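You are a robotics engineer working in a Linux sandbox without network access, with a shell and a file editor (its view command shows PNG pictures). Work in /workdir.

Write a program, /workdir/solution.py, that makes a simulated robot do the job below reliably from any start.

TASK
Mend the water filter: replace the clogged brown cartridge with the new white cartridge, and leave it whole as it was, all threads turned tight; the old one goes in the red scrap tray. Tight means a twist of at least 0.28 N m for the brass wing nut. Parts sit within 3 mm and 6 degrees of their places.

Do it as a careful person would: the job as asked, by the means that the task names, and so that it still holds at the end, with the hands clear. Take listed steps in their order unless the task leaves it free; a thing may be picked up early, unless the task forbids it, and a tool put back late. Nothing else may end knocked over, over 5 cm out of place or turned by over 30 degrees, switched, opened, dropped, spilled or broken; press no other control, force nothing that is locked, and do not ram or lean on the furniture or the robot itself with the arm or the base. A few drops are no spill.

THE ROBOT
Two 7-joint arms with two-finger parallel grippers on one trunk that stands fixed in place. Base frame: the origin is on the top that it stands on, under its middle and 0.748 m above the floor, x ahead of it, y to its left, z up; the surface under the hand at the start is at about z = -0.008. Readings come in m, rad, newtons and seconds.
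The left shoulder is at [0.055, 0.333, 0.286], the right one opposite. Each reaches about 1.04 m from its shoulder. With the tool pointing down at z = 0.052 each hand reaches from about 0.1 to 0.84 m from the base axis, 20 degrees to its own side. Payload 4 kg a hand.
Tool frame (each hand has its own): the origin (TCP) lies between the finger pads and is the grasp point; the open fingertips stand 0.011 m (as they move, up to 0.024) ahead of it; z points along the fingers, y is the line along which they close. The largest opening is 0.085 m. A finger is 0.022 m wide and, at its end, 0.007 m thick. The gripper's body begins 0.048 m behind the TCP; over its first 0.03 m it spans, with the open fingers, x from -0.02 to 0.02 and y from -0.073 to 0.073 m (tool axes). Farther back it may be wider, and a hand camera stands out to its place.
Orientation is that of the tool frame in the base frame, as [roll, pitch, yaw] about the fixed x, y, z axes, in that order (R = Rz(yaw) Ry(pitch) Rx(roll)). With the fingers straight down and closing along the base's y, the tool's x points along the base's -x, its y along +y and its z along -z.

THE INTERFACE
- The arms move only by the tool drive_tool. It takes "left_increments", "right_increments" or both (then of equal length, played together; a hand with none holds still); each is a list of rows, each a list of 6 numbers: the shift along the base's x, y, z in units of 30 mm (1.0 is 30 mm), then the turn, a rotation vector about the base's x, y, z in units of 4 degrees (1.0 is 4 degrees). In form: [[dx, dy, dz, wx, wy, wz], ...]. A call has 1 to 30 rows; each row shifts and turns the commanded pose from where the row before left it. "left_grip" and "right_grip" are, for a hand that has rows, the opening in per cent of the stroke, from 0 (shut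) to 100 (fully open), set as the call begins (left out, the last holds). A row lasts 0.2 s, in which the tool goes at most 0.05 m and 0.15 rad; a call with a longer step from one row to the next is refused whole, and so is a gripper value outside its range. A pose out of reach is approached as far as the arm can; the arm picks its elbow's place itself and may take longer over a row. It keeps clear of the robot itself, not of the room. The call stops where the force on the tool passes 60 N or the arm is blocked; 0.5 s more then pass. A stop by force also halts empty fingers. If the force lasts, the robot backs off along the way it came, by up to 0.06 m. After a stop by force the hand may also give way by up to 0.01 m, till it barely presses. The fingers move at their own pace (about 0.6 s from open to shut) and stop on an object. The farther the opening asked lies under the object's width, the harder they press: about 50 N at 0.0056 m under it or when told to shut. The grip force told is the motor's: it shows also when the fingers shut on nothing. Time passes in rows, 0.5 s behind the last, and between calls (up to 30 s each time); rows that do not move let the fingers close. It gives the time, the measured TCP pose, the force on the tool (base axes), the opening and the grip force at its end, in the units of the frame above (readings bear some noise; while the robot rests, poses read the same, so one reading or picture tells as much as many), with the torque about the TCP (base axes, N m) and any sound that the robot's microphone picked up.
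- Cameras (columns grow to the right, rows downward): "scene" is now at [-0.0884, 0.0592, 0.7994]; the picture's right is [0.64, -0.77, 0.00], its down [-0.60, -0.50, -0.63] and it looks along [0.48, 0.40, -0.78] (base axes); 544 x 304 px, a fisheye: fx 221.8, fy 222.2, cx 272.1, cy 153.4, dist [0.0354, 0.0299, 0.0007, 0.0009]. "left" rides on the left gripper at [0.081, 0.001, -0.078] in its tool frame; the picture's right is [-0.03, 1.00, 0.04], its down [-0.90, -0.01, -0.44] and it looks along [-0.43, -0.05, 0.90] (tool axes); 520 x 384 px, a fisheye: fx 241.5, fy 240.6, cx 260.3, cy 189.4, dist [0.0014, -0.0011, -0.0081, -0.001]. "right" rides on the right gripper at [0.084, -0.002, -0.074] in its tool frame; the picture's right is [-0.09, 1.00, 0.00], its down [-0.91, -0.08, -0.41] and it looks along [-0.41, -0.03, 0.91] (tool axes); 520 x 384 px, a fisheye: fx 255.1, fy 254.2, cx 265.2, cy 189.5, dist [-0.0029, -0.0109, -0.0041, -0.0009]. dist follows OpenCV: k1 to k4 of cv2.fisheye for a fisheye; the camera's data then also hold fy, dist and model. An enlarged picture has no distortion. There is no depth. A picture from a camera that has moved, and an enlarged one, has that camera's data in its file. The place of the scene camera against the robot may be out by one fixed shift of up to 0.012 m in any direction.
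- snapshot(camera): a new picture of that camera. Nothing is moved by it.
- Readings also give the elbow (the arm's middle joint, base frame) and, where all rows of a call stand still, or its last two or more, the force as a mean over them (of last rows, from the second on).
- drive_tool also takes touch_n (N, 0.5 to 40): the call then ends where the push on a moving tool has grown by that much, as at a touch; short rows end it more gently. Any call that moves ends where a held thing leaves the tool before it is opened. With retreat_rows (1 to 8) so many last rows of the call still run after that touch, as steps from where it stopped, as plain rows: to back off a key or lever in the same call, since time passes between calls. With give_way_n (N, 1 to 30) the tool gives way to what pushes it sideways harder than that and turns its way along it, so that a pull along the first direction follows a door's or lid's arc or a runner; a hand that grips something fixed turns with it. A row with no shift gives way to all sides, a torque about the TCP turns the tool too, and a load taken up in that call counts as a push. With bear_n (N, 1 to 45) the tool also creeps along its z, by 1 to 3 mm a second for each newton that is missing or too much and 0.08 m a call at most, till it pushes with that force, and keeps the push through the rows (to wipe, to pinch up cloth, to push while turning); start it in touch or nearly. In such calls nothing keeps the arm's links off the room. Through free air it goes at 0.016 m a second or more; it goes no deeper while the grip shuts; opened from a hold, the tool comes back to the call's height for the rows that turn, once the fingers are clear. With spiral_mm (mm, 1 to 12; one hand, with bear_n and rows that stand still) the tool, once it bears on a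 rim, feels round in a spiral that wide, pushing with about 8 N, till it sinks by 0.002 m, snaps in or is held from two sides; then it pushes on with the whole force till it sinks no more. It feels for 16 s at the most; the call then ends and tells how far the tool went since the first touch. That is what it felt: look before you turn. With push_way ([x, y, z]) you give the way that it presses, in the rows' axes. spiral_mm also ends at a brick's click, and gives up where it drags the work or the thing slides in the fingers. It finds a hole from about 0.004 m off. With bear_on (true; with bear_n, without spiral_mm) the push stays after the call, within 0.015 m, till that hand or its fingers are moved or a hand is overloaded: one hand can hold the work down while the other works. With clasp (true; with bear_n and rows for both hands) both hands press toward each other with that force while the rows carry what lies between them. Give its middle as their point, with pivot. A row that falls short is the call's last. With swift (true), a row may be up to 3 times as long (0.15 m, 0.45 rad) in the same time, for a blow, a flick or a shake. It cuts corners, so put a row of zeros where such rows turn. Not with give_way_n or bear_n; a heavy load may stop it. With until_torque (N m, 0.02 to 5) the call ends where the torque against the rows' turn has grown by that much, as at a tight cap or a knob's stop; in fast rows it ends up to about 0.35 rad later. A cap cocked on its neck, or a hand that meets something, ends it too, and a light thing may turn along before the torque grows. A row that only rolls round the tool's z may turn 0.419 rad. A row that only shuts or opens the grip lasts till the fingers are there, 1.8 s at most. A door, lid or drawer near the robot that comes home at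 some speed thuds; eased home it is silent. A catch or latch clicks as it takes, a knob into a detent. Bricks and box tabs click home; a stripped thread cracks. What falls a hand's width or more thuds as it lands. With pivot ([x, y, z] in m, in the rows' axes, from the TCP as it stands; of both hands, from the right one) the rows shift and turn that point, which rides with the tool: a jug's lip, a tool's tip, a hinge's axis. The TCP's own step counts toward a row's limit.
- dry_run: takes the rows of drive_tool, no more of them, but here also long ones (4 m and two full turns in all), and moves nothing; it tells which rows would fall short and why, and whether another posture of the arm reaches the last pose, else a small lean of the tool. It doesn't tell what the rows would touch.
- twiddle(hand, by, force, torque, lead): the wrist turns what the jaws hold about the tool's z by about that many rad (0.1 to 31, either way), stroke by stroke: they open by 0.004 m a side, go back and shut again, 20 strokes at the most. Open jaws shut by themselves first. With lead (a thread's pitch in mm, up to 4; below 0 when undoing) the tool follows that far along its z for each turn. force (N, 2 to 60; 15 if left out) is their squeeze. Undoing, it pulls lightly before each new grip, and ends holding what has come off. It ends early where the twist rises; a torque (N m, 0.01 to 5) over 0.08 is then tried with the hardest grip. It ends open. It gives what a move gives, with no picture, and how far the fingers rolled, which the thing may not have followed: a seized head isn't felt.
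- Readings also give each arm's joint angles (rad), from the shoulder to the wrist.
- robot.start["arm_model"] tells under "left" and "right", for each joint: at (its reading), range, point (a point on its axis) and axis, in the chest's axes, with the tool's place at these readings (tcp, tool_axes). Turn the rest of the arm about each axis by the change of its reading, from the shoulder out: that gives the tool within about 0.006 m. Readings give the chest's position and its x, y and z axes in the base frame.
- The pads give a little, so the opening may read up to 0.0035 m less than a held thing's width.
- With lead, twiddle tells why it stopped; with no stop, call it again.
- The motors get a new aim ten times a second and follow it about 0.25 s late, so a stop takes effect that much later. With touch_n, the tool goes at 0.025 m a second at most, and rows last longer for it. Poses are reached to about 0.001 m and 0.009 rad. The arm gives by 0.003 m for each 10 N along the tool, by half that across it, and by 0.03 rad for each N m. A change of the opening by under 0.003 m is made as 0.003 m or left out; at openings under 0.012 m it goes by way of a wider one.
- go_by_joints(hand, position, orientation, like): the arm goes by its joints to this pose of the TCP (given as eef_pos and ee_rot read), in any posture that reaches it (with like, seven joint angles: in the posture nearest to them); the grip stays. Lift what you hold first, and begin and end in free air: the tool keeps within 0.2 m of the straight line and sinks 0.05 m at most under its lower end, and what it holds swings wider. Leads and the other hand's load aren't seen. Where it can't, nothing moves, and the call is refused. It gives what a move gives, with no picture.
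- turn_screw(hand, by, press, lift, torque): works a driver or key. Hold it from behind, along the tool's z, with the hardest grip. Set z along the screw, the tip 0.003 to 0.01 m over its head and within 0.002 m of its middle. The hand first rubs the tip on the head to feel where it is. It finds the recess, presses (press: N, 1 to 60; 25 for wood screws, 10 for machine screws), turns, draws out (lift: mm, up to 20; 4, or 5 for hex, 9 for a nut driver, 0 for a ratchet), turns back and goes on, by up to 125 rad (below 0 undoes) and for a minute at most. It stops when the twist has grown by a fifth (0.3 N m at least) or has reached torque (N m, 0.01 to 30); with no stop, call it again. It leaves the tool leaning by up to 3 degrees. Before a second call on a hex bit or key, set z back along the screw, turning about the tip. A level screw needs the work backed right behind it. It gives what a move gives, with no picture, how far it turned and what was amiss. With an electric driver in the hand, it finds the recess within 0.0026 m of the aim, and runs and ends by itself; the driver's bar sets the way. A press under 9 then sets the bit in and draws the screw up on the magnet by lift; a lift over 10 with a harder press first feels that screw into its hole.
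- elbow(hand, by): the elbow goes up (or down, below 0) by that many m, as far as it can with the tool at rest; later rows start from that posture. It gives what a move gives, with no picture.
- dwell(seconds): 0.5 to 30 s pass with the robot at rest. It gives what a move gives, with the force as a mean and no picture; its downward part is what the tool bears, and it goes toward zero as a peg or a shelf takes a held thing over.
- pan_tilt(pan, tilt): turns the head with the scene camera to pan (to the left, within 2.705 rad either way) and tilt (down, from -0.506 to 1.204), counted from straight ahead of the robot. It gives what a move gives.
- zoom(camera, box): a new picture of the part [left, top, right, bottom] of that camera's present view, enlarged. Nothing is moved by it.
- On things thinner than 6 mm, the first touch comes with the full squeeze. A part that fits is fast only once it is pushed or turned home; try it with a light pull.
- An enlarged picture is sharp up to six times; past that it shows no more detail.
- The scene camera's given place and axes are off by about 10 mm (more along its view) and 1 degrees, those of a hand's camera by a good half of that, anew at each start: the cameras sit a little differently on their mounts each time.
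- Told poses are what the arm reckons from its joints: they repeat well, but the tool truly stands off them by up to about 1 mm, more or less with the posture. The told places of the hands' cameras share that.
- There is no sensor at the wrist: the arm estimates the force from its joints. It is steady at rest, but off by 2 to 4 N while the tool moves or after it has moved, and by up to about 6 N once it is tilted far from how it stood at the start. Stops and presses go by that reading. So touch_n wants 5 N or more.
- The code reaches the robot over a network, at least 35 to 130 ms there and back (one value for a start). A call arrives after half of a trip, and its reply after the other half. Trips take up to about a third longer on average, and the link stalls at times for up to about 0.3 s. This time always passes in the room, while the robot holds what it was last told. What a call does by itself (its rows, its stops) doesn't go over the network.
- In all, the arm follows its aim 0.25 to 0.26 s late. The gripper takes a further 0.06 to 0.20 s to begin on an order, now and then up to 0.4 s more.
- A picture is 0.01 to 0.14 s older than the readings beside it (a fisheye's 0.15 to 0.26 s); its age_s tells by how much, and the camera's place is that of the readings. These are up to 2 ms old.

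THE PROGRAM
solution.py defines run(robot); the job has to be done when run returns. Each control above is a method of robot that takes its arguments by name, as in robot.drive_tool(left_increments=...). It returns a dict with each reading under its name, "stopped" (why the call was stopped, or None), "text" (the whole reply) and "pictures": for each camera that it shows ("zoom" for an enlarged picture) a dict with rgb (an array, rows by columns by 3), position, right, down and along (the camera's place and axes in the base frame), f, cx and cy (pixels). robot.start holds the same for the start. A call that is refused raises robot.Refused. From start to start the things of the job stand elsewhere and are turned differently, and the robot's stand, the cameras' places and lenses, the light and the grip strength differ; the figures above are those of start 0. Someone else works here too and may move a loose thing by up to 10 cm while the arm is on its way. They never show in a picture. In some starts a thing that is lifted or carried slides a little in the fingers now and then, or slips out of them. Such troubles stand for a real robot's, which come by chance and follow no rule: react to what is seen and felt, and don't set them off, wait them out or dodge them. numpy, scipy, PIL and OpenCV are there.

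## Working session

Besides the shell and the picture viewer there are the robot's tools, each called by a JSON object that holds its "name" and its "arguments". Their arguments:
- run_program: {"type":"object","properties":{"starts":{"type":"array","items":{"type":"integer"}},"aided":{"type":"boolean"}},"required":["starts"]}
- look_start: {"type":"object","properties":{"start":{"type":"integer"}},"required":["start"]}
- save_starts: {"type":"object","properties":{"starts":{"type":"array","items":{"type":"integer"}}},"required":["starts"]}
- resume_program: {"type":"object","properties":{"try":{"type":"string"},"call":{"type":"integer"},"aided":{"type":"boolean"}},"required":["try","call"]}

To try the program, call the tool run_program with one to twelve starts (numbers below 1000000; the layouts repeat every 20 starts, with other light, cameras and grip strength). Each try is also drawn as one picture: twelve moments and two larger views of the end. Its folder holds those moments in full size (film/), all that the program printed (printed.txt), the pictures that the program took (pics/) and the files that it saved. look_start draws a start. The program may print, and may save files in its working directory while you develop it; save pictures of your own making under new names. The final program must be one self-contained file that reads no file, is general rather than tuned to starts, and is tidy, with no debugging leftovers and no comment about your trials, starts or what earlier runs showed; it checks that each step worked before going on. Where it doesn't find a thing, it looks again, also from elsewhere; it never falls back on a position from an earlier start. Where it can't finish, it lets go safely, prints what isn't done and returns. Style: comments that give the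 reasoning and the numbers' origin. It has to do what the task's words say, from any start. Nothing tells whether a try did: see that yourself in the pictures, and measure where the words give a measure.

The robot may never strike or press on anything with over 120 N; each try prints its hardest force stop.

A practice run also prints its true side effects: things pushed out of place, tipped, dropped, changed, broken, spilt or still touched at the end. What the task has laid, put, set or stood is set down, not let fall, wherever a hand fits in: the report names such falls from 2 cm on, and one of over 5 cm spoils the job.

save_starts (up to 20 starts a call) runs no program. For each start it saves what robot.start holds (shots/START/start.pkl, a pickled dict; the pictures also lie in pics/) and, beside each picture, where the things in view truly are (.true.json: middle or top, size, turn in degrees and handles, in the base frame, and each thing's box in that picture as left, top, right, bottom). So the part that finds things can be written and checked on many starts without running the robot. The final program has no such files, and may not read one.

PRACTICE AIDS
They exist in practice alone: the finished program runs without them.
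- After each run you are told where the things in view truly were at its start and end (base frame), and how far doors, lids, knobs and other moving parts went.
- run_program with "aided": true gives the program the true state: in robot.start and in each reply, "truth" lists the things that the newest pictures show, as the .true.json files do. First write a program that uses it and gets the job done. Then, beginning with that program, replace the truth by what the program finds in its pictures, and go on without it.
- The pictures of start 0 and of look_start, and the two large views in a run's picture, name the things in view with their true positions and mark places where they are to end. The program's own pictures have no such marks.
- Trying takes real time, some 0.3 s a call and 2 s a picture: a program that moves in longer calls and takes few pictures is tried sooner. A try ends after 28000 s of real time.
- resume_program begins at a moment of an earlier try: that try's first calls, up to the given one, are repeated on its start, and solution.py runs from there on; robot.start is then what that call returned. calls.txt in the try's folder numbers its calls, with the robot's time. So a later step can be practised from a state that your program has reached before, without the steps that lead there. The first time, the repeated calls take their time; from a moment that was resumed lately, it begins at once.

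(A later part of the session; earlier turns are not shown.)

```bash
cd /workdir && wc -l src/*.py && cat src/p5_job.py | sed -n 1,420p
```

```text
  112 src/p0_head.py
  300 src/p1_vision.py
   71 src/p2_survey.py
  246 src/p3_arm.py
  327 src/p4_scene.py
  646 src/p5_job.py
 1702 total
# ---------------------------------------------------------------- the job

PITCH = 0.00125  # of the M8 rod
THREAD_START = 0.005  # under the rod's tip, which is plain
TIGHT = 0.6  # N m: the 0.28 asked for, and twice the 0.15 that a reading may be off
# The hub grips best 22.5 degrees off the wings. With the hand that far ahead in
# the way that it turns, the wings bear on the fingers as soon as the hub slips.
LEAD = math.pi / 8
PLAY = 0.034  # the open fingers stand this much wider than the part, out of the camera's way
TRIES = 12  # for each step

# A pose that an arm could take up, with a cost that tells how much speaks against it.
# One for rescuing a part also has the width of the waist that it goes for.
Stance = namedtuple("Stance", "cost arm pose girth", defaults=(None,))
# The part in the hand, its pose in the tool frame and the width between the fingers.
Hold = namedtuple("Hold", "part pose width")


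def cheapest(stances):
    return min((stance.cost for stance in stances), default=100)


def strain(low, high):
    """A cost for the postures at the foot and the top of a lift, which grows toward the ends of the joints' ranges."""
    *_, elbow, roll, bend, spin = low
    return (2 * max(0.9 - high[3], 0) + 10 * max(elbow - 2.3, 0) + 0.5 * abs(roll) + 2 * max(0.5 - bend, 0)
            + 0.3 * abs(spin) + 10 * max(abs(spin) - 2.5, 0))


def resemblance(arm, pose, stances):
    """A cost for each of these stances that holds the same hand at the same place, pointing or turned the same way."""
    return sum(3 * np.count_nonzero((pose.R * other.pose.R).sum(axis=0)[1:] > [0.9, 0.97]) for other in stances
               if other.arm is arm and np.linalg.norm(pose.p - other.pose.p) < 0.04)


class Job:
    """The repair, done with one arm at a time."""

    def __init__(self, robot):
        self.robot = robot
        self.arms = [Arm(robot, side) for side in ("left", "right")]
        self.arm = None  # the one at work; the other waits, raised
        self.hold = None
        self.tried = []  # the stances for grasps and close looks that have led to nothing in this step
        self.facing = bearing(sum(arm.tool.p for arm in self.arms))  # the hands start over the work
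        self.scene = scene = Scene([arm.shoulder for arm in self.arms])
        self.steps = [(scene.nut, TABLE), (scene.dome, TABLE), (scene.cap, TABLE), (scene.old, TRAY),
                      (scene.new, FILTER), (scene.cap, FILTER), (scene.dome, FILTER), (scene.nut, FILTER)]

    # ------------------------------------------------------------ getting about

    def rate(self, arm, poses, extra=0.0, skip=None, up_to=0.0):
        """Stances for those of the poses that the arm reaches, also straight up to a height."""
        posts, stances = self.scene.posts(arm, skip), []
        for pose in poses:
            low, high = arm.posture(pose), arm.posture(pose._replace(p=at(pose.p, max(up_to, pose.p[2]))))
            if not (low and high) or arm.flips(pose, self.height_over(WALL_TOP)):
                continue
            middles, radii = arm.balls(pose)
            gaps = (np.hypot(np.maximum(apart(middles[:, None], posts) - posts[:, 2], 0),
                             np.maximum(middles[:, 2:] - posts[:, 3], 0)) - radii[:, None]).min(axis=0)
            squeeze = max(0.008 - gaps[posts[:, 3] > LOW].min(), 0)
            # First of all, tall things are to be missed by 8 mm. Next come room, up to 35 mm, and fingers
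            # that stand level, and last a wrist and an elbow near the middle of their ranges.
            cost = 1000 * squeeze + 150 * max(0.035 - gaps.min(), 0) + 20 * abs(pose.R[2, 1]) + strain(low, high)
            if self.hold:  # a long turn of the wrist tips the load on the way
                cost += 0.4 * abs(low[6] - arm.read("joint angles")[6])
            stances.append(Stance(cost + extra + resemblance(arm, pose, self.tried), arm, pose))
        return stances

    def stances_at(self, arm, part, place, poses, extra=0.0):
        """The same for taking or leaving a part: on the filter, the hand has to lift it over the rod."""
        clear = self.scene.rod_top + 0.012 if place == FILTER else self.scene.table + 0.06
        return self.rate(arm, poses, extra, FILTER if place == FILTER else part, clear + part.grip_height)

    def sag(self):
        """By how much the held part hangs lower than it usually does."""
        return max(np.linalg.norm(self.hold.pose.p) - self.hold.part.grip_height, 0)

    def height_over(self, top):
        """The TCP's height at which the fingers, or what they hold, pass 3 cm over something."""
        return top + 0.03 + (self.hold.part.grip_height + self.sag() if self.hold else 0.045)

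    def travel(self, stances):
        """Up, and over everything to a place above the best stance that the robot finds a way to.
        Returns that stance, or None."""
        scene, refused = self.scene, []
        while stances and len(refused) < 10:
            stance = min(stances, key=lambda s: s.cost + resemblance(s.arm, s.pose, refused))
            arm = self.use(stance.arm)
            over_wall = any(apart(scene.walls, pose.p).min() < 0.05 for pose in arm.way_to(stance.pose))
            height = self.height_over(WALL_TOP if over_wall else scene.rod_top)
            arm.rise(height)
            if arm.swing(arm.raised(stance.pose, height, LEEWAY)):
                if apart(arm.aim.p, stance.pose.p) > 0.001:
                    arm.move(arm.raised(stance.pose, height))
                if not (arm.calibrated or self.hold):
                    arm.calibrate()
                return stance
            refused.append(stance)
        return None

    def raise_arm(self, arm):
        """Upright over its base, out of the way of the other arm and of the head's view."""
        if not arm.swing(Pose(arm.shoulder + 0.4 * heading(self.facing) + 0.5 * UP, pointing(self.facing, 0.85))):
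            raise Mishap(f"the {arm.side} arm finds no way up")

    def use(self, arm):
        """Hand the work over to an arm, or to none; the one that had it goes up."""
        if self.arm and arm is not self.arm:
            self.arm.rise(self.height_over(self.scene.rod_top))
            self.raise_arm(self.arm)
        self.arm = arm
        return arm

    # ------------------------------------------------------------ looking

    def hovering_stances(self, place):
        """For bringing a hand camera over a place, 28 cm up.

        The hand stays short of the place, by more if it leans or is full, so as not to hide it."""
        stances = []
        for arm in [self.arm] if self.hold else self.arms:
            for lean in [max(self.leaving_lean(), 0)] if self.hold else [0, 0.5]:
                short = (0.09 if self.hold else 0.04) + 0.13 * lean
                poses = [pose.shifted(-short * heading(pose.yaw))
                         for pose in arm.all_round(at(place, self.scene.table + 0.28), lean)]
                stances += self.rate(arm, poses, 4 * (arm is not self.arm) + 4 * lean)
        return stances

    def hover(self, place):
        """Tells whether a camera gets there."""
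        return self.travel(self.hovering_stances(place)) is not None

    def overlook(self, place):
        return self.arm.look(at(place, self.scene.table + 0.03), 0.17)

    def search(self, place):
        """Wide views of a place and then of the table round it, each with the place that it shows."""
        for lookout in self.scene.lookouts(place):
            if self.hover(lookout):
                yield self.overlook(lookout), lookout

    def survey(self):
        """Find the filter, the tray and the new cartridge: roughly with the head, then with a hand."""
        scene, lens = self.scene, self.robot.start["pictures"]["scene"]
        for arm in sorted(self.arms, key=lambda arm: -arm.tool.p[2]):
            self.raise_arm(arm)
        for pan, tilt in ((0, 1.0), (0.6, 0.9), (-0.6, 0.9)):
            self.use(None)
            self.robot.pan_tilt(pan=self.facing + pan, tilt=tilt)
            self.robot.dwell(seconds=0.5)
            wide = enlarge(self.robot, "scene", lens, UP, 1.0)
            sightings = [(place, enlarge(self.robot, "scene", lens, wide.camera.to_own(place), 0.36))
                         for place in filter_sightings(wide)]
            for place, near in sightings:
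                scene.base, scene.tray = Pose(place), tray_outline(wide, place, 0.5)
                pose, share = best(recognise(CARTRIDGE, scene.base, near, 0.36, slack(0.01, size=0.05)))
                scene.new.pose = pose if share > 0.75 else None  # from this far, other things fit better too
                scene.map_table(wide)
                if self.measure_filter():
                    if scene.tray is None:
                        self.find_tray()
                    if scene.new.place == ASTRAY:
                        self.hunt(scene.new)
                    scene.map_table(wide)
                    return
        raise Impasse("the filter is nowhere to be seen")

    def measure_filter(self):
        """With a hand camera from three sides: the filter's axis, height and size, and how the nut sits.
        Tells whether it is there."""
        scene = self.scene
        if not self.hover(scene.base.p):
            return False
        # A smaller filter is also a lower one; that settles how far off it is in a single view.
        arm, guesses = self.arm, [Pose(at(scene.base.p, 0.18 * size - 0.006), scale=size)
                                  for size in np.linspace(0.88, 1.12, 7)]
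        view = arm.look(guesses[3].p, 0.07)
        knob, share = best(finding for guess in guesses for finding in
                           recognise(KNOB_WITH_HUB, guess, view, 0.06, slack(0.005, 0.002, size=0.02)))
        above = Pose(knob.p + 0.075 * UP, pointing(bearing(knob.p - arm.shoulder)))
        if share < 0.45 or not arm.posture(above) or not arm.swing(above):
            return False
        views = []
        for angle in (1.4, -2.8, 1.4):
            arm.spin(angle)
            views.append(arm.look(knob.p, 0.045))
        guesses = [Pose(view.eye + stretch * (knob.p - view.eye), scale=stretch * knob.scale)
                   for stretch in np.linspace(0.92, 1.08, 9)]
        knob, _ = best(fit(KNOB_WITH_HUB, guess, views, slack(0.01, 0.01, size=0.05), (20, 12, 8, 5, 3, 2))
                       for guess in guesses)
        knob, _ = fit(KNOB_TOP, knob, views, slack(0.01, 0.01, size=0.05))  # the nut may sit short of tight
        nut, _ = best(recognise(NUT, knob.shifted(0.001 * UP), views[-1], 0.003))
        nut, share = fit(NUT, nut, views, slack(0.002, 0.002, yaw=0.1))
        if share < 0.45:
            return False
        scene.nut.pose = nut
        scene.base = knob.shifted(-scene.nut.size("seat") * UP)
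        for part in (scene.dome, scene.cap, scene.old):
            part.pose = scene.seat(part)
        scene.new.place = TABLE if scene.new.pose else ASTRAY
        scene.new.pose = scene.base._replace(p=at((scene.new.pose or scene.base).p, scene.table))
        return True

    def find_tray(self):
        """With a hand camera, beginning where it was last seen."""
        scene = self.scene
        for view, place in self.search(scene.base.p if scene.tray is None else scene.tray_floor):
            tray = tray_outline(view, place, 0.25)
            if tray is not None:
                scene.tray = tray
                return
        raise Impasse("the tray is nowhere to be seen")

    def find(self, part):
        """Look for a part that is neither in the hand nor known to be on the filter."""
        if part.place == TABLE and self.hover(part.middle()):
            view = self.overlook(part.middle())
            self.scene.update(view, part)
            if self.scene.spot(part, view):
                return
        self.hunt(part)

    def hunt(self, part):
        """Look for a part that has gone astray: on the rod if it was last near it, then all over the table.
        The table is searched twice, as a part may still be rolling the first time."""
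        scene, last, part.place = self.scene, part.middle(), ASTRAY
        if apart(last, scene.base.p) < 0.04 and self.inspect(part, scene.seat(part)):
            return
        for view, place in chain(self.search(last), self.search(scene.base.p)):
            scene.update(view)
            for pose in islice(scene.sightings(part, view, place, part.ways_to_rest(), LIKELY), 3):
                if self.inspect(part, pose):
                    return
        raise Impasse(f"the {part.name} is nowhere to be seen")

    def look_twice(self, point, radius):
        """Two views of a point: from 18 cm apart, with it near their middle and nothing in front of it."""
        views, posts = [], self.scene.posts(self.arms[0])

        def flaw(camera):
            line = np.linspace(point, camera.p, 12)[:, None]
            hidden = ((apart(line, posts) < posts[:, 2] + 0.02) & (line[..., 2] < posts[:, 3])).any(axis=1)
            return (2 * hidden.sum() + 20 * apart(camera.to_own(point), (0, 0))
                    + 100 * sum(max(0.18 - apart(camera.p, view.eye), 0) for view in views))

        for _ in range(2):
            stances = chain(*(self.hovering_stances(point + 0.09 * heading(angle)) for angle in range(6)))
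            stance = self.travel([s._replace(cost=s.cost + flaw(s.pose.carry(s.arm.mount))) for s in stances])
            if stance:
                self.tried.append(stance)
                views.append(self.arm.look(point, radius))
        return views

    def inspect(self, part, guess):
        """Measure a part that may rest any way and on anything near a guess. Tells whether it is there."""
        scene, views = self.scene, self.look_twice(part.middle(guess), part.size("height") / 2 + 0.04)
        pose = views and scene.locate(part, guess, views)
        if not pose:
            return False
        if part.shape is CARTRIDGE and any(is_brown(pose, view) for view in views) != (part is scene.old):
            return False
        part.pose = pose
        part.pose = part.readings()[0]
        if part.pose.tilt < 0.1:
            part.stand()
        part.place = FILTER if scene.on_rod(part, part.pose) else TABLE
        return True

    def sight(self, part):
        """Measure a part closely from where the hand is."""
        view = self.arm.look(at(part.middle(), part.top), part.radius + 0.025)
        freedom = slack(0.005, 0.003, 0.05 * (part.pose.tilt > 0.001))
        pose, share = best(recognise(part.shape, part.pose, view, 0.015, freedom))
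        if share < LIKELY:
            raise Mishap(f"the {part.name} is not where it should be")
        part.pose = pose

    def check_hold(self):
        """Measure how the part sits in the hand: between flat pads it can slide, and swivel about the tool's y.

        If it isn't found near its last pose, it may have slid as far as its top edge, where it can also cock."""
        arm, (part, held, _) = self.arm, self.hold
        part.pose = arm.tool.carry(held)
        view = arm.look_at_hand(at(part.middle(), part.top), part.radius + 0.025, Pose(np.zeros(3)))
        pads, overlap = Pose(0.015 * UP), part.size("height") - part.size("floor")
        for slide, swivel, cock, least in ((0.01, 0.4, 0, LIKELY), (overlap, 0.8, 0.05, SURE)):
            freedom = np.array([0.003, 0.0005 + cock * overlap, 0.003, cock, 0.1, 0.3 * (part is self.scene.nut)])
            guesses = [pads._replace(R=turn([0, angle, 0])).carry(pads.relate(held.shifted(-length * held.R[:, 2])))
                       for angle in np.arange(-swivel, swivel + 0.01, 0.08) for length in np.arange(0, slide, 0.004)]
            pose, share = best(fit(part.shape, guess, [view], freedom, (12, 8, 5, 3, 2, 1.5)) for guess in guesses)
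            if share > least:
                self.hold = self.hold._replace(pose=pose)
                return True
        return False

    # ------------------------------------------------------------ taking

    def grasp(self, part, stances):
        """Come down over the part, correct the stance by a close look, close the fingers on it and lift it.

        After that look, 7 mm on each side is play enough, and lets the fingers in beside other things."""
        stance = self.travel(stances)
        if stance is None:
            raise Mishap(f"no hand gets to the {part.name}")
        self.tried.append(stance)
        arm, before, rescue = self.arm, part.pose, stance.girth is not None
        width = stance.girth if rescue else part.size("grip")
        arm.grip(width + PLAY)
        if arm.lower(part.top + 0.035):
            raise Mishap(f"something is in the way to the {part.name}")
        self.sight(part)
        pose = Pose(part.pose.to_base(before.to_own(stance.pose.p)),
                    turn(turn_between(before.R, part.pose.R) * UP) @ stance.pose.R)
        arm.move(pose._replace(p=at(pose.p, arm.aim.p[2])))
        arm.grip(width + 0.014)
        if arm.lower(pose.p[2] + 0.3 * width * rescue):
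            raise Mishap(f"something is in the way to the {part.name}")
        # From there the fingers feel their way: they may meet the table beside a thin part, or a thick one's sides.
        if rescue and arm.lower(pose.p[2], 6, 0.002):
            arm.move(arm.aim.shifted(0.0015 * UP))
        self.close_on(part, width, rescue)
        if not rescue:  # a rescue may leave the part lying, and must then not be repeated
            self.tried.clear()
        held = max((arm.aim.relate(reading) for reading in part.readings()), key=lambda pose: pose.tilt)
        self.hold = Hold(part, squared(held), arm.width)
        if part is self.scene.nut and part.place == FILTER:
            self.unscrew()
        part.place = IN_HAND
        arm.move(arm.aim.shifted(0.03 * UP), 0.005)

    def close_on(self, part, width, rescue=False):
        """The pads give by up to 3.5 mm; in a rescue, the part may also turn its narrow side to them."""
        self.arm.grip(0)
        if not (0.002 if rescue else width - 0.0035) < self.arm.width < width + 0.003:
            raise Mishap(f"the fingers did not close on the {part.name} as they should")

    def standing_stances(self, part, goal):
        """For picking up a standing part with an arm and a lean that suit both its place and its goal.

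        The nut is taken by its hub, between the wings; the other parts are round and are taken from any side."""
        scene, stances = self.scene, []
        axis = part.pose.R[:, 2]
        point, tilt = part.pose.p + part.grip_height * axis, turn(np.cross(UP, axis))
        for arm in self.arms:
            for rank, lean in enumerate(part.leans):
                poses = [Pose(point, tilt @ pose.R) for pose in arm.all_round(point, lean)]
                extra = 2 * rank + (arm is not self.arm)
                if part is scene.nut:
                    wings = part.pose.yaw + (LEAD if part.place == FILTER else -LEAD)
                    poses = [Pose(point, pointing(yaw)) for yaw in (wings, wings + math.pi)]
                if goal != TABLE:
                    foot = scene.seat(part).p if goal == FILTER else scene.tray_floor
                    there = arm.all_round(foot + part.grip_height * UP, lean)
                    extra += cheapest(self.stances_at(arm, part, goal, there))
                stances += self.stances_at(arm, part, part.place, poses, extra)
        return stances

    def rescuing_stances(self, part):
        """For picking up a part that has fallen over or into a corner, by its waist.

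        The hand leans one way for that, so that the part stands when it leans the other way.
        Without room to lean the part is only carried to a free place; a small one may then be taken askew."""
        turns = np.linspace(0, 2 * math.pi, 12 if part.size("height") < 0.03 else 2, endpoint=False)
        stances = []
        for reading, (rank, waist) in product(part.readings(), enumerate(part.waists)):
            point, girth = reading.to_base(waist.height / 1000 * UP), waist.girth / 1000 * reading.scale
            if girth > STROKE - 0.0025:  # it could stay wedged in the open hand
                continue
            # The waist is held 8 mm from the fingertips, which keeps them off the table when the part stands.
            back, way = Pose((0.008 - fingertip(girth)) * UP), reading.R[:, 2]
            for askew, lean, roll in product(turns, np.linspace(*LEANS, 13), waist.rolls):
                pose = Pose(point, turn(roll * way) @ pointing(bearing(way) + askew, lean)).carry(back)
                axis = way @ pose.R
                if not waist.along[0] <= axis[2] <= waist.along[1]:
                    continue
                # Leans near the middle of their range are safest; a part left lying has to be taken once more.
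                extra = (lean - 0.3) ** 2 + (lean_of(axis) - 0.3) ** 2
                if part.standing_lean(axis) is None:
                    extra = 10 + abs(lean)
                extra += 10 * math.sqrt(abs(axis[1])) + 20 * rank
                stances += [stance._replace(girth=girth) for arm in self.arms
                            for stance in self.stances_at(arm, part, TABLE, [pose], extra + (arm is not self.arm))]
        return stances

    # ------------------------------------------------------------ leaving

    def leaving_lean(self):
        """The lean at which the held part will stand; if there is none, it is left as it hangs."""
        lean = self.hold.part.standing_lean(self.hold.pose.R[:, 2])
        return lean_of(self.arm.aim.R[2]) if lean is None else lean

    def bring(self, place, spots):
        """Carry the part to above one of these spots for its foot, each given with its flaw. Returns that spot."""
        arm, part, axis, stances = self.arm, self.hold.part, self.hold.pose.R[:, 2], []
        for foot, flaw in spots:
            poses = arm.all_round(foot + part.grip_height * UP, self.leaving_lean())
            if part.standing_lean(axis) is None:  # it is easiest to right if it lies pointing away from the arm
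                poses = [pose for pose in poses if abs(wrap(bearing(pose.R @ axis) - bearing(foot - arm.shoulder))) < 1]
            stances += self.stances_at(arm, part, place, poses, 100 * flaw)
        stance = self.travel(stances)
        if stance is None:
            raise Mishap(f"the {arm.side} arm finds no way to put the {part.name} {place}")
        return stance.pose.p - part.grip_height * UP

    def line_up(self, place):
        """Hold the part as it is to be left, with its lowest point at this place.
        Returns the TCP's height above that point."""
        arm, (part, held, _) = self.arm, self.hold
        orientation = pointing(arm.aim.yaw, self.leaving_lean())
        arm.move(Pose(part.resting(place, orientation @ held.R).p - orientation @ held.p, orientation), 0.01)
        return arm.aim.p[2] - place[2]

    def let_go(self, place):
        """Open, lift off and see that the part stands."""
        arm, (part, held, width) = self.arm, self.hold
        part.pose, part.place, self.hold = arm.tool.carry(held), place, None
        if part.fallen:
            part.place = ASTRAY
```

```bash
cd /workdir && cat src/p5_job.py | sed -n 421,900p
```

```text
        else:
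            part.stand()
        arm.grip(width + PLAY)
        arm.move(arm.aim._replace(p=at(arm.aim.p, part.top + 0.035)), 0.01)
        if part.place != ASTRAY:
            self.sight(part)

    def set_down(self, goal):
        """Carry the part to the tray or a free place, and lower it till it is felt to land.

        If it lands too early or not at all, it is kept, and that place no longer counts as free."""
        arm, scene, part = self.arm, self.scene, self.hold.part
        if goal == TRAY:
            self.find_tray()
            foot = self.bring(TRAY, [(scene.tray_floor, 0)])
        else:
            # The open hand needs 12 cm all round, and 22 cm if it has to come back and lean to right the part.
            room = 0.22 if part.standing_lean(self.hold.pose.R[:, 2]) is None else 0.12
            foot = self.bring(TABLE, scene.parking_spots(arm, room))
            if scene.update(self.overlook(foot)):
                foot = self.bring(TABLE, scene.parking_spots(arm, room))
        # How far down the part hangs is in doubt; if it isn't seen, by a pad's whole length.
        doubt = 0.008 if self.check_hold() else 0.04
        if not arm.lower(foot[2] + part.grip_height + 0.05):
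            down = foot[2] + self.line_up(foot + 0.045 * UP)
            landed = arm.lower(down + 0.005) or arm.lower(down - doubt - 0.004, 6, 0.002)
            if landed and arm.tool.p[2] < down + doubt:
                return self.let_go(goal)
        scene.bare = scene.bare[apart(scene.bare, foot) > 0.06]
        raise Mishap(f"the {part.name} found no footing")

    def scrap(self):
        """Stand the held part in the tray, and see that nobody has moved the tray away meanwhile."""
        part = self.hold.part
        self.set_down(TRAY)
        self.find_tray()
        if not self.scene.in_tray(part):
            raise Mishap(f"the {part.name} is not in the tray")

    def holds_well(self):
        """Whether the part can be fitted as it sits in the hand: it has slid by less than half a pad's
        width, and the nut's axis is near enough to the tool's for the hand to turn it."""
        if not self.check_hold() or self.sag() > 0.011:
            return False
        part, held, _ = self.hold
        return part is not self.scene.nut or held.tilt > math.pi - 0.04 and apart(held.p, (0, 0)) < 0.0015

    def is_down_at(self, height):
        """Whether the held part's foot has come within 1.5 mm of a height: half of what the task allows."""
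        return self.arm.tool.to_base(self.hold.pose.p)[2] < height + 0.0015

    def fit_on(self):
        """Slide the held part over the rod and down to its seat."""
        arm, scene, part = self.arm, self.scene, self.hold.part
        seat = self.bring(FILTER, [(scene.seat(part).p, 0)])
        rest = scene.rod_top - THREAD_START if part is scene.nut else seat[2]
        # It is lined up 8 mm over the rod's tip; the dome once more where the tip nears its hole.
        for entry in sorted({0, part.size("entry")}):
            if entry and arm.lower(arm.aim.p[2] - entry + 0.004):
                raise Mishap(f"the {part.name} caught on something")
            if not self.holds_well():
                raise Mishap(f"the {part.name} sits badly in the fingers")
            hang = self.line_up(at(seat, scene.rod_top - entry + 0.008))
        for stuck in (False, True, True):
            if stuck:
                arm.feel_round()
            if not arm.lower(rest + hang + 0.004, 10, 0.003):
                arm.lower(rest + hang - 0.008, 10, 0.002)
            # A part that seems to stop short may only have slid down in the fingers.
            if self.is_down_at(rest) or self.check_hold() and self.is_down_at(rest):
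                break
        else:
            raise Mishap(f"the {part.name} does not go down")
        part.place = FILTER
        if part is scene.nut:
            self.screw_down(seat[2] + hang)
        self.let_go(FILTER)
        if abs(part.pose.p[2] - seat[2]) > 0.0025:
            raise Mishap(f"the {part.name} is not on its seat")

    # ------------------------------------------------------------ the thread

    def regrip(self, angle):
        """Open past the wings, go back by half a turn and take the hub again."""
        self.arm.grip(0.05)
        self.arm.spin(angle)
        self.close_on(self.scene.nut, self.scene.nut.size("grip"))

    def nut_is_free(self):
        """Pull by 4 mm: a free nut follows, while on its thread it holds the arm back with about 12 N."""
        arm, before = self.arm, self.arm.aim.p[2]
        arm.drive(0.004 * UP, rows=2)
        free = arm.tool.p[2] - before > 0.0032
        if not free:
            arm.drive(-0.004 * UP, rows=2)
        return free

    def unscrew(self):
        """In strokes of half a turn, as the elbow swings wide in longer ones. The thread has about 7 turns."""
        arm = self.arm
        for _ in range(24):
            stroke = max(math.pi / 2 - arm.twist(arm.aim), 0.2)
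            arm.spin(stroke, PITCH * stroke / (2 * math.pi))
            if self.nut_is_free():
                return
            self.regrip(-math.pi)
        raise Mishap("the wing nut does not come off")

    def nut_is_tight(self):
        """Turn on in small steps and read the twist at rest, against what the open hand reads.

        A seated nut takes 1.5 N m more for each radian, so a step adds less than 0.1 N m."""
        arm, nut = self.arm, self.scene.nut
        arm.grip(0.05)
        idle = arm.read("torque")[2]
        self.close_on(nut, nut.size("grip"))
        for _ in range(12):
            arm.spin(-0.05)
            if arm.read("torque")[2] - idle > TIGHT:
                return True
        return False

    def screw_down(self, seated):
        """In strokes of half a turn, following the thread down to the TCP's height on a seated nut.

        A stroke ends early at 0.4 N m, well over what a reading may be off; the twist is then measured."""
        arm = self.arm
        for _ in range(30):
            if arm.twist(arm.aim) < 0.2 - math.pi / 2:
                self.regrip(math.pi)
            stroke = math.pi / 2 + arm.twist(arm.aim)
            sink = min(PITCH * stroke / (2 * math.pi), max(arm.aim.p[2] - seated, 0))
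            if arm.spin(-stroke, -sink, until_torque=0.4) and self.nut_is_tight():
                return
        raise Mishap("the wing nut does not get tight")

    # ------------------------------------------------------------ all in order

    def recover(self, part):
        """After a mishap: keep what is still carried; else open and rise, and trust nothing about the part."""
        arm = self.arm
        arm.drive()
        if part.place == IN_HAND and arm.width > max(self.hold.width - 0.004, 0.0015):
            return
        if self.hold:
            part.pose = arm.tool.carry(self.hold.pose)
        part.place, self.hold = ASTRAY, None
        arm.grip(max(arm.width + 0.01, part.size("grip") + 0.02))
        arm.rise(self.height_over(self.scene.rod_top))

    def may_stay(self, part, goal):
        """Whether a part that was found loose happens to be as well off as this step would leave it."""
        if goal == TRAY:
            return self.scene.in_tray(part)
        return goal == TABLE and part.pose.tilt < 0.1 and self.scene.room(part.middle(), self.arm, part) > 0.08

    def attempt(self, part, goal):
        """One try at a step. A part that is still in the hand after a mishap,
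        or can't be taken as it rests, is only stood on a free place."""
        if self.hold:
            return self.set_down(TABLE)
        if part.place != FILTER:
            self.find(part)
            if self.may_stay(part, goal):
                part.place = goal
                return
            rescues = self.rescuing_stances(part)
            # Costs that differ by over 15 mean that the usual grasp would brush something and a rescue would not.
            if part.fallen or cheapest(self.standing_stances(part, TABLE)) > cheapest(rescues) + 15:
                self.grasp(part, rescues)
                return self.set_down(TABLE)
        self.grasp(part, self.standing_stances(part, goal))
        if goal == FILTER:
            self.fit_on()
        elif goal == TRAY:
            self.scrap()
        else:
            self.set_down(TABLE)

    def move(self, part, goal):
        """Do a step, in as many tries as it takes."""
        self.tried, troubled = [], False
        for _ in range(TRIES):
            try:
                if troubled:
                    self.recover(part)
                troubled = False
                self.attempt(part, goal)
                if part.place == goal:
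                    return
            except Mishap as mishap:
                print(f"Trying again: {mishap}")
                troubled = True
        raise Impasse(f"the {part.name} could not be put {goal}")

    def work(self):
        self.survey()
        while self.steps:
            self.move(*self.steps[0])
            self.steps.pop(0)

    def withdraw(self):
        """Leave with empty, raised hands. A part that can't be carried to a free place is lowered where it is."""
        troubles = Mishap, self.robot.Refused
        with suppress(*troubles):
            if self.hold:
                self.recover(self.hold.part)
            if self.hold:
                self.set_down(TABLE)
        with suppress(*troubles):
            if self.hold:
                self.arm.lower(self.scene.table)
                self.let_go(ASTRAY)
        with suppress(*troubles):
            self.use(None)


def run(robot):
    job = Job(robot)
    try:
        job.work()
        print("The filter is mended, and the old cartridge is in the tray.")
    except (Mishap, Impasse, robot.Refused) as reason:
        print(f"Giving up: {reason}")
        print("Not done: " + ", ".join(f"{part.name} {goal}" for part, goal in job.steps))
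    job.withdraw()
```

```bash
cd /workdir && cat src/p0_head.py src/p1_vision.py
```

```text
"""Replace the cartridge of the water filter.

The filter is a stack on a threaded rod: cartridge, sealing cap, dome, wing nut. The program

1. finds the filter, the tray and the new cartridge with the head's camera and measures them with a hand's;
2. unscrews the nut and stands it, the dome and the cap on free places of the table;
3. stands the old cartridge in the tray;
4. slides the new cartridge, the cap and the dome over the rod, and screws the nut down till its twist reads tight.

Parts are found by fitting the edges of their known shapes to enlarged pictures, since light and colours vary.
Each part is looked at just before it is taken, again in the hand, and once more after it is let go. One that
has been moved or has slipped out is searched for, stood up if it lies, and taken again.

Lengths are in m and angles in rad, in the base frame, unless something else is said.
"""
import copy
import math
from collections import namedtuple
from contextlib import suppress
from itertools import chain, islice, product

import cv2
import numpy as np
from scipy.spatial.transform import Rotation

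UP = np.array([0.0, 0.0, 1.0])


class Mishap(Exception):
    """A step did not give the result that it should."""


class Shortfall(Mishap):
    """An arm could not follow its rows."""


class Impasse(Exception):
    """Trying again would not help."""


def turn(vector):
    """The rotation matrix of a rotation vector."""
    return cv2.Rodrigues(np.asarray(vector, float))[0]


def turn_between(start, end):
    """The rotation vector, in base axes, that takes one orientation to another."""
    return Rotation.from_matrix(end @ start.T).as_rotvec()


def at(place, height):
    """The point at this height over a place."""
    return np.array([place[0], place[1], height])


def apart(a, b):
    """Distance seen from above."""
    return np.linalg.norm(np.asarray(a)[..., :2] - np.asarray(b)[..., :2], axis=-1)


def bearing(vector):
    return math.atan2(vector[1], vector[0])


def heading(angle):
    return np.array([math.cos(angle), math.sin(angle), 0.0])


def wrap(angle, period=2 * math.pi):
    return (angle + period / 2) % period - period / 2


class Pose(namedtuple("Pose", "p R scale", defaults=(np.eye(3), 1.0))):
    """Place, orientation and size factor of a thing or a tool."""

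    @property
    def yaw(self):
        return bearing(self.R[:, 0])

    @property
    def tilt(self):
        """The angle between its own z and the vertical."""
        return math.acos(np.clip(self.R[2, 2], -1, 1))

    def to_base(self, points):
        return self.p + self.scale * np.asarray(points) @ self.R.T

    def to_own(self, points):
        return (np.asarray(points) - self.p) @ self.R / self.scale

    def carry(self, rider):
        """The base pose of something whose pose is given in this one's frame."""
        return Pose(self.to_base(rider.p), self.R @ rider.R, rider.scale)

    def relate(self, other):
        """Another pose in this one's frame."""
        return Pose(self.to_own(other.p), self.R.T @ other.R, other.scale)

    def shifted(self, shift):
        return self._replace(p=self.p + shift)

    def nudged(self, step):
        """Shifted, turned and resized (3 + 3 + 1 numbers)."""
        return Pose(self.p + step[:3], turn(step[3:6]) @ self.R, self.scale + step[6])


def fingertip(width):
    """How far the fingertips stand ahead of the TCP: they swing on 57.5 mm links,
    which gives the stated 11 mm when open and 24 mm when shut."""
    return math.sqrt(0.0575 ** 2 - (width / 2 - 0.0057) ** 2) - 0.033


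# ---------------------------------------------------------------- shapes

def points_on(lines, eye):
    """Points along straight edges, about 1 mm apart as the eye sees them, and their directions."""
    points, ways = [], []
    for a, b in np.reshape(lines, (-1, 2, 3)):
        seen_length = np.linalg.norm(np.cross(b - a, eye - a)) / np.linalg.norm(eye - a)
        count = min(int(seen_length / 0.001), 20)
        points += [a + (k + 0.5) / count * (b - a) for k in range(count)]
        ways += [(b - a) / np.linalg.norm(b - a)] * count
    return np.reshape(points, (-1, 3)), np.reshape(ways, (-1, 3))


class Shape:
    """The edges of a turned part, with z along its axis and the origin in its foot.

    drums: (radius, foot, top) of the solid cylinders, which have outlines and hide things;
    rings: (radius, height) of the round edges; bore: the radius of the hole through it;
    wing: corners (x, z) of a wing plate. The numbers are given in mm and kept in m.
    """
    WING_HALF = 0.0018

    def __init__(self, drums, rings, bore=0, wing=()):
        self.bore = bore / 1000
        self.drums = np.reshape(drums, (-1, 3)) / 1000
        self.rings = np.reshape(rings, (-1, 2)) / 1000
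        self.wing = np.reshape(wing, (-1, 2)) / 1000

    def edges(self, eye):
        """Points on all edges and outlines for an eye at this place, and their directions."""
        points, ways = [], []
        for radius, height in self.rings:
            a = np.linspace(0, 2 * math.pi, int(np.clip(radius * 4000, 24, 64)), endpoint=False)
            points.append(np.c_[radius * np.cos(a), radius * np.sin(a), np.full_like(a, height)])
            ways.append(np.c_[-np.sin(a), np.cos(a), np.zeros_like(a)])
        lines = []
        for radius, foot, top in self.drums:
            if math.hypot(*eye[:2]) > 1.2 * radius:
                graze = math.acos(radius / math.hypot(*eye[:2]))
                for side in (graze, -graze):
                    spot = radius * heading(bearing(eye) + side)
                    lines.append((at(spot, foot), at(spot, top)))
        for side in (1, -1):
            near, far = ([np.array([side * x, y, z]) for x, z in self.wing]
                         for y in (self.WING_HALF, -self.WING_HALF))
            lines += [*zip(near, near[1:]), *zip(far, far[1:]), *zip(near[1:-1], far[1:-1])]
        straight = points_on(lines, eye)
        return np.vstack([*points, straight[0]]), np.vstack([*ways, straight[1]])

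    def extent(self, pose, way):
        """How far the part reaches from its origin in a direction of the base frame."""
        x, y, z = pose.scale * way @ pose.R
        rims = [(0, 0), *self.rings, *self.drums[:, :2], *self.drums[:, ::2]]
        return max([radius * math.hypot(x, y) + height * z for radius, height in rims]
                   + [out * abs(x) + self.WING_HALF * abs(y) + height * z for out, height in self.wing])

    def contains(self, points, skin=0.0002):
        """Which points lie deeper in the part than its skin; those on its own edges don't."""
        x, y, z = np.moveaxis(points, -1, 0)
        radial = np.hypot(x, y)
        inside = np.zeros(x.shape, bool)
        if len(self.wing):
            inside = np.abs(y) < self.WING_HALF - skin
            for a, b in zip(self.wing, np.roll(self.wing, -1, axis=0)):
                dx, dz = (b - a) / np.linalg.norm(b - a)
                inside &= dx * (z - a[1]) - dz * (np.abs(x) - a[0]) > skin
        for radius, foot, top in self.drums:
            inside |= (radial < radius - skin) & (z > foot + skin) & (z < top - skin)
        return inside & (radial > self.bore + skin)

    def own_edges(self, eye):
        """The edges that the part doesn't hide itself, found by walking from each to the eye."""
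        points, ways = self.edges(eye)
        rays = (eye - points) / np.linalg.norm(eye - points, axis=1, keepdims=True)
        seen = ~self.contains(points + np.geomspace(0.0005, 0.1, 30)[:, None, None] * rays).any(axis=0)
        return points[seen], ways[seen]

    def visible_edges(self, pose, view):
        points, ways = self.own_edges(pose.to_own(view.eye))
        seen = view.shows(pose.to_base(points))
        return points[seen], ways[seen]


class Pads:
    """The outline of the two finger pads as their own hand's camera sees it, in the tool frame."""

    def __init__(self, width):
        self.width = width

    def own_edges(self, eye):
        # A pad is 21.7 x 6.55 x 37.2 mm. Its tip has corners of radius 4.7 mm, so the
        # line of sight grazes it 1.7 mm behind the tip and 1 mm inside its edge.
        tip, half, lines = fingertip(self.width), 0.01085, []
        inner = self.width / 2 - 0.00017
        outer = inner + 0.00655
        for side in (1, -1):
            lines.append(np.array([[(-half, inner, -0.034), (-half, inner, -0.007)],
                                   [(-0.006, inner, 0), (0.006, inner, 0)],
                                   [(0.0098, inner + 0.0005, -0.0017), (0.0098, outer - 0.001, -0.0017)],
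                                   [(half, outer, -0.005), (half, outer, -0.012)],
                                   [(-half, inner + 0.0003, -0.0372), (-half, inner + 0.0014, -0.0372)]])
                         * [1, side, 1] + tip * UP)
        return points_on(lines, eye)

    @staticmethod
    def visible_edges(pose, view):
        return Pads(view.width).own_edges(pose.to_own(view.eye))


# ---------------------------------------------------------------- pictures

FAINT = 3.0  # grey levels a pixel: an edge this weak is hardly told from grain and counts half


def edge_directions(rgb):
    """For each pixel, cosine and sine of twice the angle across the edge there; both are 0 where there is none."""
    gy, gx = np.gradient(cv2.GaussianBlur(rgb, (0, 0), 1.0), axis=(0, 1))
    xx, xy, yy = (gx * gx).sum(axis=2), (gx * gy).sum(axis=2), (gy * gy).sum(axis=2)
    return cv2.GaussianBlur(np.dstack([xx - yy, 2 * xy]) / (xx + yy + (2 * FAINT) ** 2)[..., None], (0, 0), 1.0)


def sample(image, pixels):
    """The image's values at an array of (column, row) places, two-dimensional itself."""
    return cv2.remap(image, pixels.astype(np.float32), None, cv2.INTER_LINEAR)


def camera_of(picture):
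    return Pose(np.array(picture["position"]), np.column_stack([picture[k] for k in ("right", "down", "along")]))


def enlarge(robot, name, lens, own, radius):
    """A view of the ball of this radius round a point given in the camera's own axes.

    `lens` is a full picture of that camera. Its fisheye is taken as ideal, which is
    near enough to choose the box; boxes under 88 px would pass the sixfold limit."""
    rows, columns = lens["rgb"].shape[:2]
    half = int(np.clip(lens["f"] * math.atan(radius / np.linalg.norm(own)), 44, rows // 2 - 8))
    middle = [lens["cx"], lens["cy"]] + lens["f"] * math.atan2(math.hypot(*own[:2]), own[2]) * heading(bearing(own))[:2]
    column, row = (int(v) for v in np.clip(middle, half, [columns - half, rows - half]))
    reply = robot.zoom(camera=name, box=[column - half, row - half, column + half, row + half])
    return View(reply["pictures"]["zoom"])


class View:
    """An enlarged (so undistorted) picture with its camera, and the hand that it rides on."""

    def __init__(self, picture):
        self.rgb = np.asarray(picture["rgb"], np.float32)
        self.edges = edge_directions(self.rgb)
        self.focal = picture["f"]
        self.centre = np.array([picture["cx"], picture["cy"]])
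        self.camera = camera_of(picture)
        self.tool = self.width = None

    @property
    def eye(self):
        return self.camera.p

    def project(self, points):
        own = self.camera.to_own(points)
        return self.centre + self.focal * own[..., :2] / np.maximum(own[..., 2:], 0.001)

    def normals(self, points, ways):
        """Unit vectors in the picture across edges that run through the points."""
        along = self.project(points + 0.0001 * ways) - self.project(points)
        return along[..., ::-1] * [1, -1] / (np.linalg.norm(along, axis=-1, keepdims=True) + 1e-12)

    def pixel_size(self, point):
        return self.camera.to_own(point)[2] / self.focal

    def reduced(self, point, pixel_size):
        """The same view with pixels that are this large at a point, or as they are if they are larger."""
        small, factor = copy.copy(self), min(self.pixel_size(point) / pixel_size, 1.0)
        small.rgb = cv2.resize(self.rgb, None, fx=factor, fy=factor, interpolation=cv2.INTER_AREA)
        small.edges = edge_directions(small.rgb)
        small.focal, small.centre = factor * self.focal, factor * (self.centre + 0.5) - 0.5
        return small

    def shows(self, points):
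        """Which points lie in the picture and not behind the camera's own fingers or palm."""
        pixels = self.project(points)
        shown = ((pixels > 4) & (pixels < np.array(self.rgb.shape[1::-1]) - 5)).all(axis=-1)
        if self.tool is None:
            return shown
        eye, own = self.tool.to_own(self.eye), self.tool.to_own(points)
        tip, pad = fingertip(self.width), self.width / 2
        # The line of sight is tested where it crosses planes through the hand's thickness.
        for x in (-0.019, -0.011, -0.005, 0.0, 0.005, 0.011, 0.019):
            share = (eye[0] - x) / np.maximum(eye[0] - own[..., :1], 1e-6)
            _, y, z = np.moveaxis(eye + share * (own - eye), -1, 0)
            y = np.abs(y)
            hand = (z < -0.046) | (z < tip - 0.04) & (y > pad)
            if abs(x) < 0.012:
                hand |= (z < tip + 0.001) & (y > pad - 0.001) & (y < pad + 0.009 + 0.6 * (tip - z))
            shown &= ~(hand & (share[..., 0] < 1))
        return shown


# ---------------------------------------------------------------- fitting shapes to pictures

# Model points (own frame), the edge pixels found for them, the normals there, how well each counts.
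Match = namedtuple("Match", "view points pixels normals weights")


def match_edges(view, pose, points, ways, reach):
    """For each model point, the likeliest edge within about `reach` pixels across its line."""
    places = pose.to_base(points)
    pixels, normals = view.project(places), view.normals(places, ways @ pose.R.T)
    offsets = np.arange(-math.ceil(2 * reach) - 3, math.ceil(2 * reach) + 4)
    strip = pixels[:, None] + offsets[:, None] * normals[:, None]
    along = (normals[:, ::-1] * [1, -1])[:, None]
    # Averaging along the edge calms the grain and blurs edges that run another way.
    colours = np.array([sample(view.rgb, strip + k * along) for k in (-3, -1.5, 0, 1.5, 3)])
    across = np.linalg.norm(np.gradient(colours.mean(axis=0), axis=1), axis=2)
    askew = np.linalg.norm(colours[3:].mean(axis=0) - colours[:2].mean(axis=0), axis=2) / 4.5
    before, here, after = across[:, :-2], across[:, 1:-1], across[:, 2:]
    strength = np.maximum(here - 1.5 * askew[:, 1:-1], 0) * ((here >= before) & (here > after))
    nearness = np.exp(-0.5 * (offsets[1:-1] / reach) ** 2)
    best = np.arange(len(points)), np.argmax(np.sqrt(strength) * nearness, axis=1)
    peak = 0.5 * (after[best] - before[best]) / np.maximum(2 * here[best] - before[best] - after[best], 1e-6)
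    found = pixels + (offsets[1:-1][best[1]] + np.clip(peak, -1, 1))[:, None] * normals
    return Match(view, points, found, normals, strength[best] ** 2 / (strength[best] ** 2 + FAINT ** 2))


def misses(match, pose):
    """How many pixels each model point lies off its edge."""
    gap = match.view.project(pose.to_base(match.points)) - match.pixels
    return (gap * match.normals).sum(axis=1)


def solve(errors, weights, freedom, step, reach):
    """Robust least squares. `freedom` tells how far each number may be off zero; 0 holds it there."""
    free = np.flatnonzero(freedom)
    step = step.copy()
    for _ in range(3):
        now = errors(step)
        slope = np.column_stack([(errors(step + 1e-3 * freedom[k] * np.eye(len(step))[k]) - now) / 1e-3
                                 for k in free])
        weighted = slope.T * weights / (1 + (now / reach) ** 2) / reach ** 2
        step[free] -= freedom[free] * np.linalg.solve(weighted @ slope + np.eye(len(free)),
                                                      weighted @ now + step[free] / freedom[free])
    return step


def slack(across=0.005, height=0.0, tilt=0.0, yaw=0.0, size=0.0):
    """How far a guessed pose may be off, in the order of Pose.nudged."""
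    return np.array([across, across, height, tilt, tilt, yaw, size])


def fit(shape, guess, views, freedom, reaches=(6, 4, 2.5, 1.5, 1.5)):
    """The pose near the guess that lays the shape's edges on the pictures' edges,
    and the share of its visible edges that then lie on one. Edges are sought within ever fewer pixels."""
    step = np.zeros(7)
    for reach in reaches:
        pose = guess.nudged(step)
        edges = [(view, *shape.visible_edges(pose, view)) for view in views]
        matches = [match_edges(view, pose, points, ways, reach) for view, points, ways in edges
                   if len(points) > 15]
        if not matches:
            return guess, 0.0
        weights = np.concatenate([m.weights for m in matches])

        def errors(change):
            return np.concatenate([misses(m, guess.nudged(change)) for m in matches])

        step = solve(errors, weights, freedom, step, reach / 2)
    # An edge counts as found within 1.2 px, or in a close view within 0.3 mm.
    near = np.concatenate([np.full(len(m.points), max(1.2, 0.0003 / m.view.pixel_size(guess.p))) for m in matches])
    return guess.nudged(step), float(np.mean(weights * (np.abs(errors(step)) < near)))


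def likeness(shape, pose, view, shifts):
    """A score for each of a grid of small shifts of the pose. A model point counts +1 on an edge
    of its own direction and -1 on one across it, so that wood grain and clutter average out."""
    points, ways = (array[::2] for array in shape.own_edges(pose.to_own(view.eye)))
    points = pose.to_base(points)
    x, y, z = np.moveaxis(shifts @ view.camera.R, -1, 0).astype(np.float32)
    score = np.zeros(x.shape)
    for (px, py, pz), (nx, ny) in zip(view.camera.to_own(points).tolist(), view.normals(points, ways @ pose.R.T)):
        zoom = float(view.focal) / np.maximum(z + pz, 0.001)
        columns, rows = (x + px) * zoom + float(view.centre[0]), (y + py) * zoom + float(view.centre[1])
        score += cv2.remap(view.edges, columns, rows, cv2.INTER_LINEAR) @ np.float32([nx * nx - ny * ny, 2 * nx * ny])
    return score / len(points)


def candidates(shape, guess, view, span, count=5):
    """The best places for the shape within `span` of the guess, at the guess's height."""
    cell = max(2 * view.pixel_size(guess.p), span / 100)
    steps = np.arange(-span, span + cell, cell)
    shifts = np.dstack([*np.meshgrid(steps, steps), np.zeros((len(steps),) * 2)])
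    score = np.zeros(shifts.shape[:2])
    # Outlines change with the line of sight, so they are worked out anew for each tile.
    tiles = np.array_split(np.arange(len(steps)), math.ceil(2 * span / (0.3 * np.linalg.norm(view.eye - guess.p))))
    for tile in (np.ix_(rows, columns) for rows in tiles for columns in tiles):
        middle = shifts[tile].mean(axis=(0, 1))
        score[tile] = likeness(shape, guess.shifted(middle), view, shifts[tile] - middle)
    peaks = np.argwhere(score >= cv2.dilate(score, np.ones((7, 7))))
    return [guess.shifted(shifts[k]) for k in sorted(map(tuple, peaks), key=lambda k: -score[k])[:count]]
```

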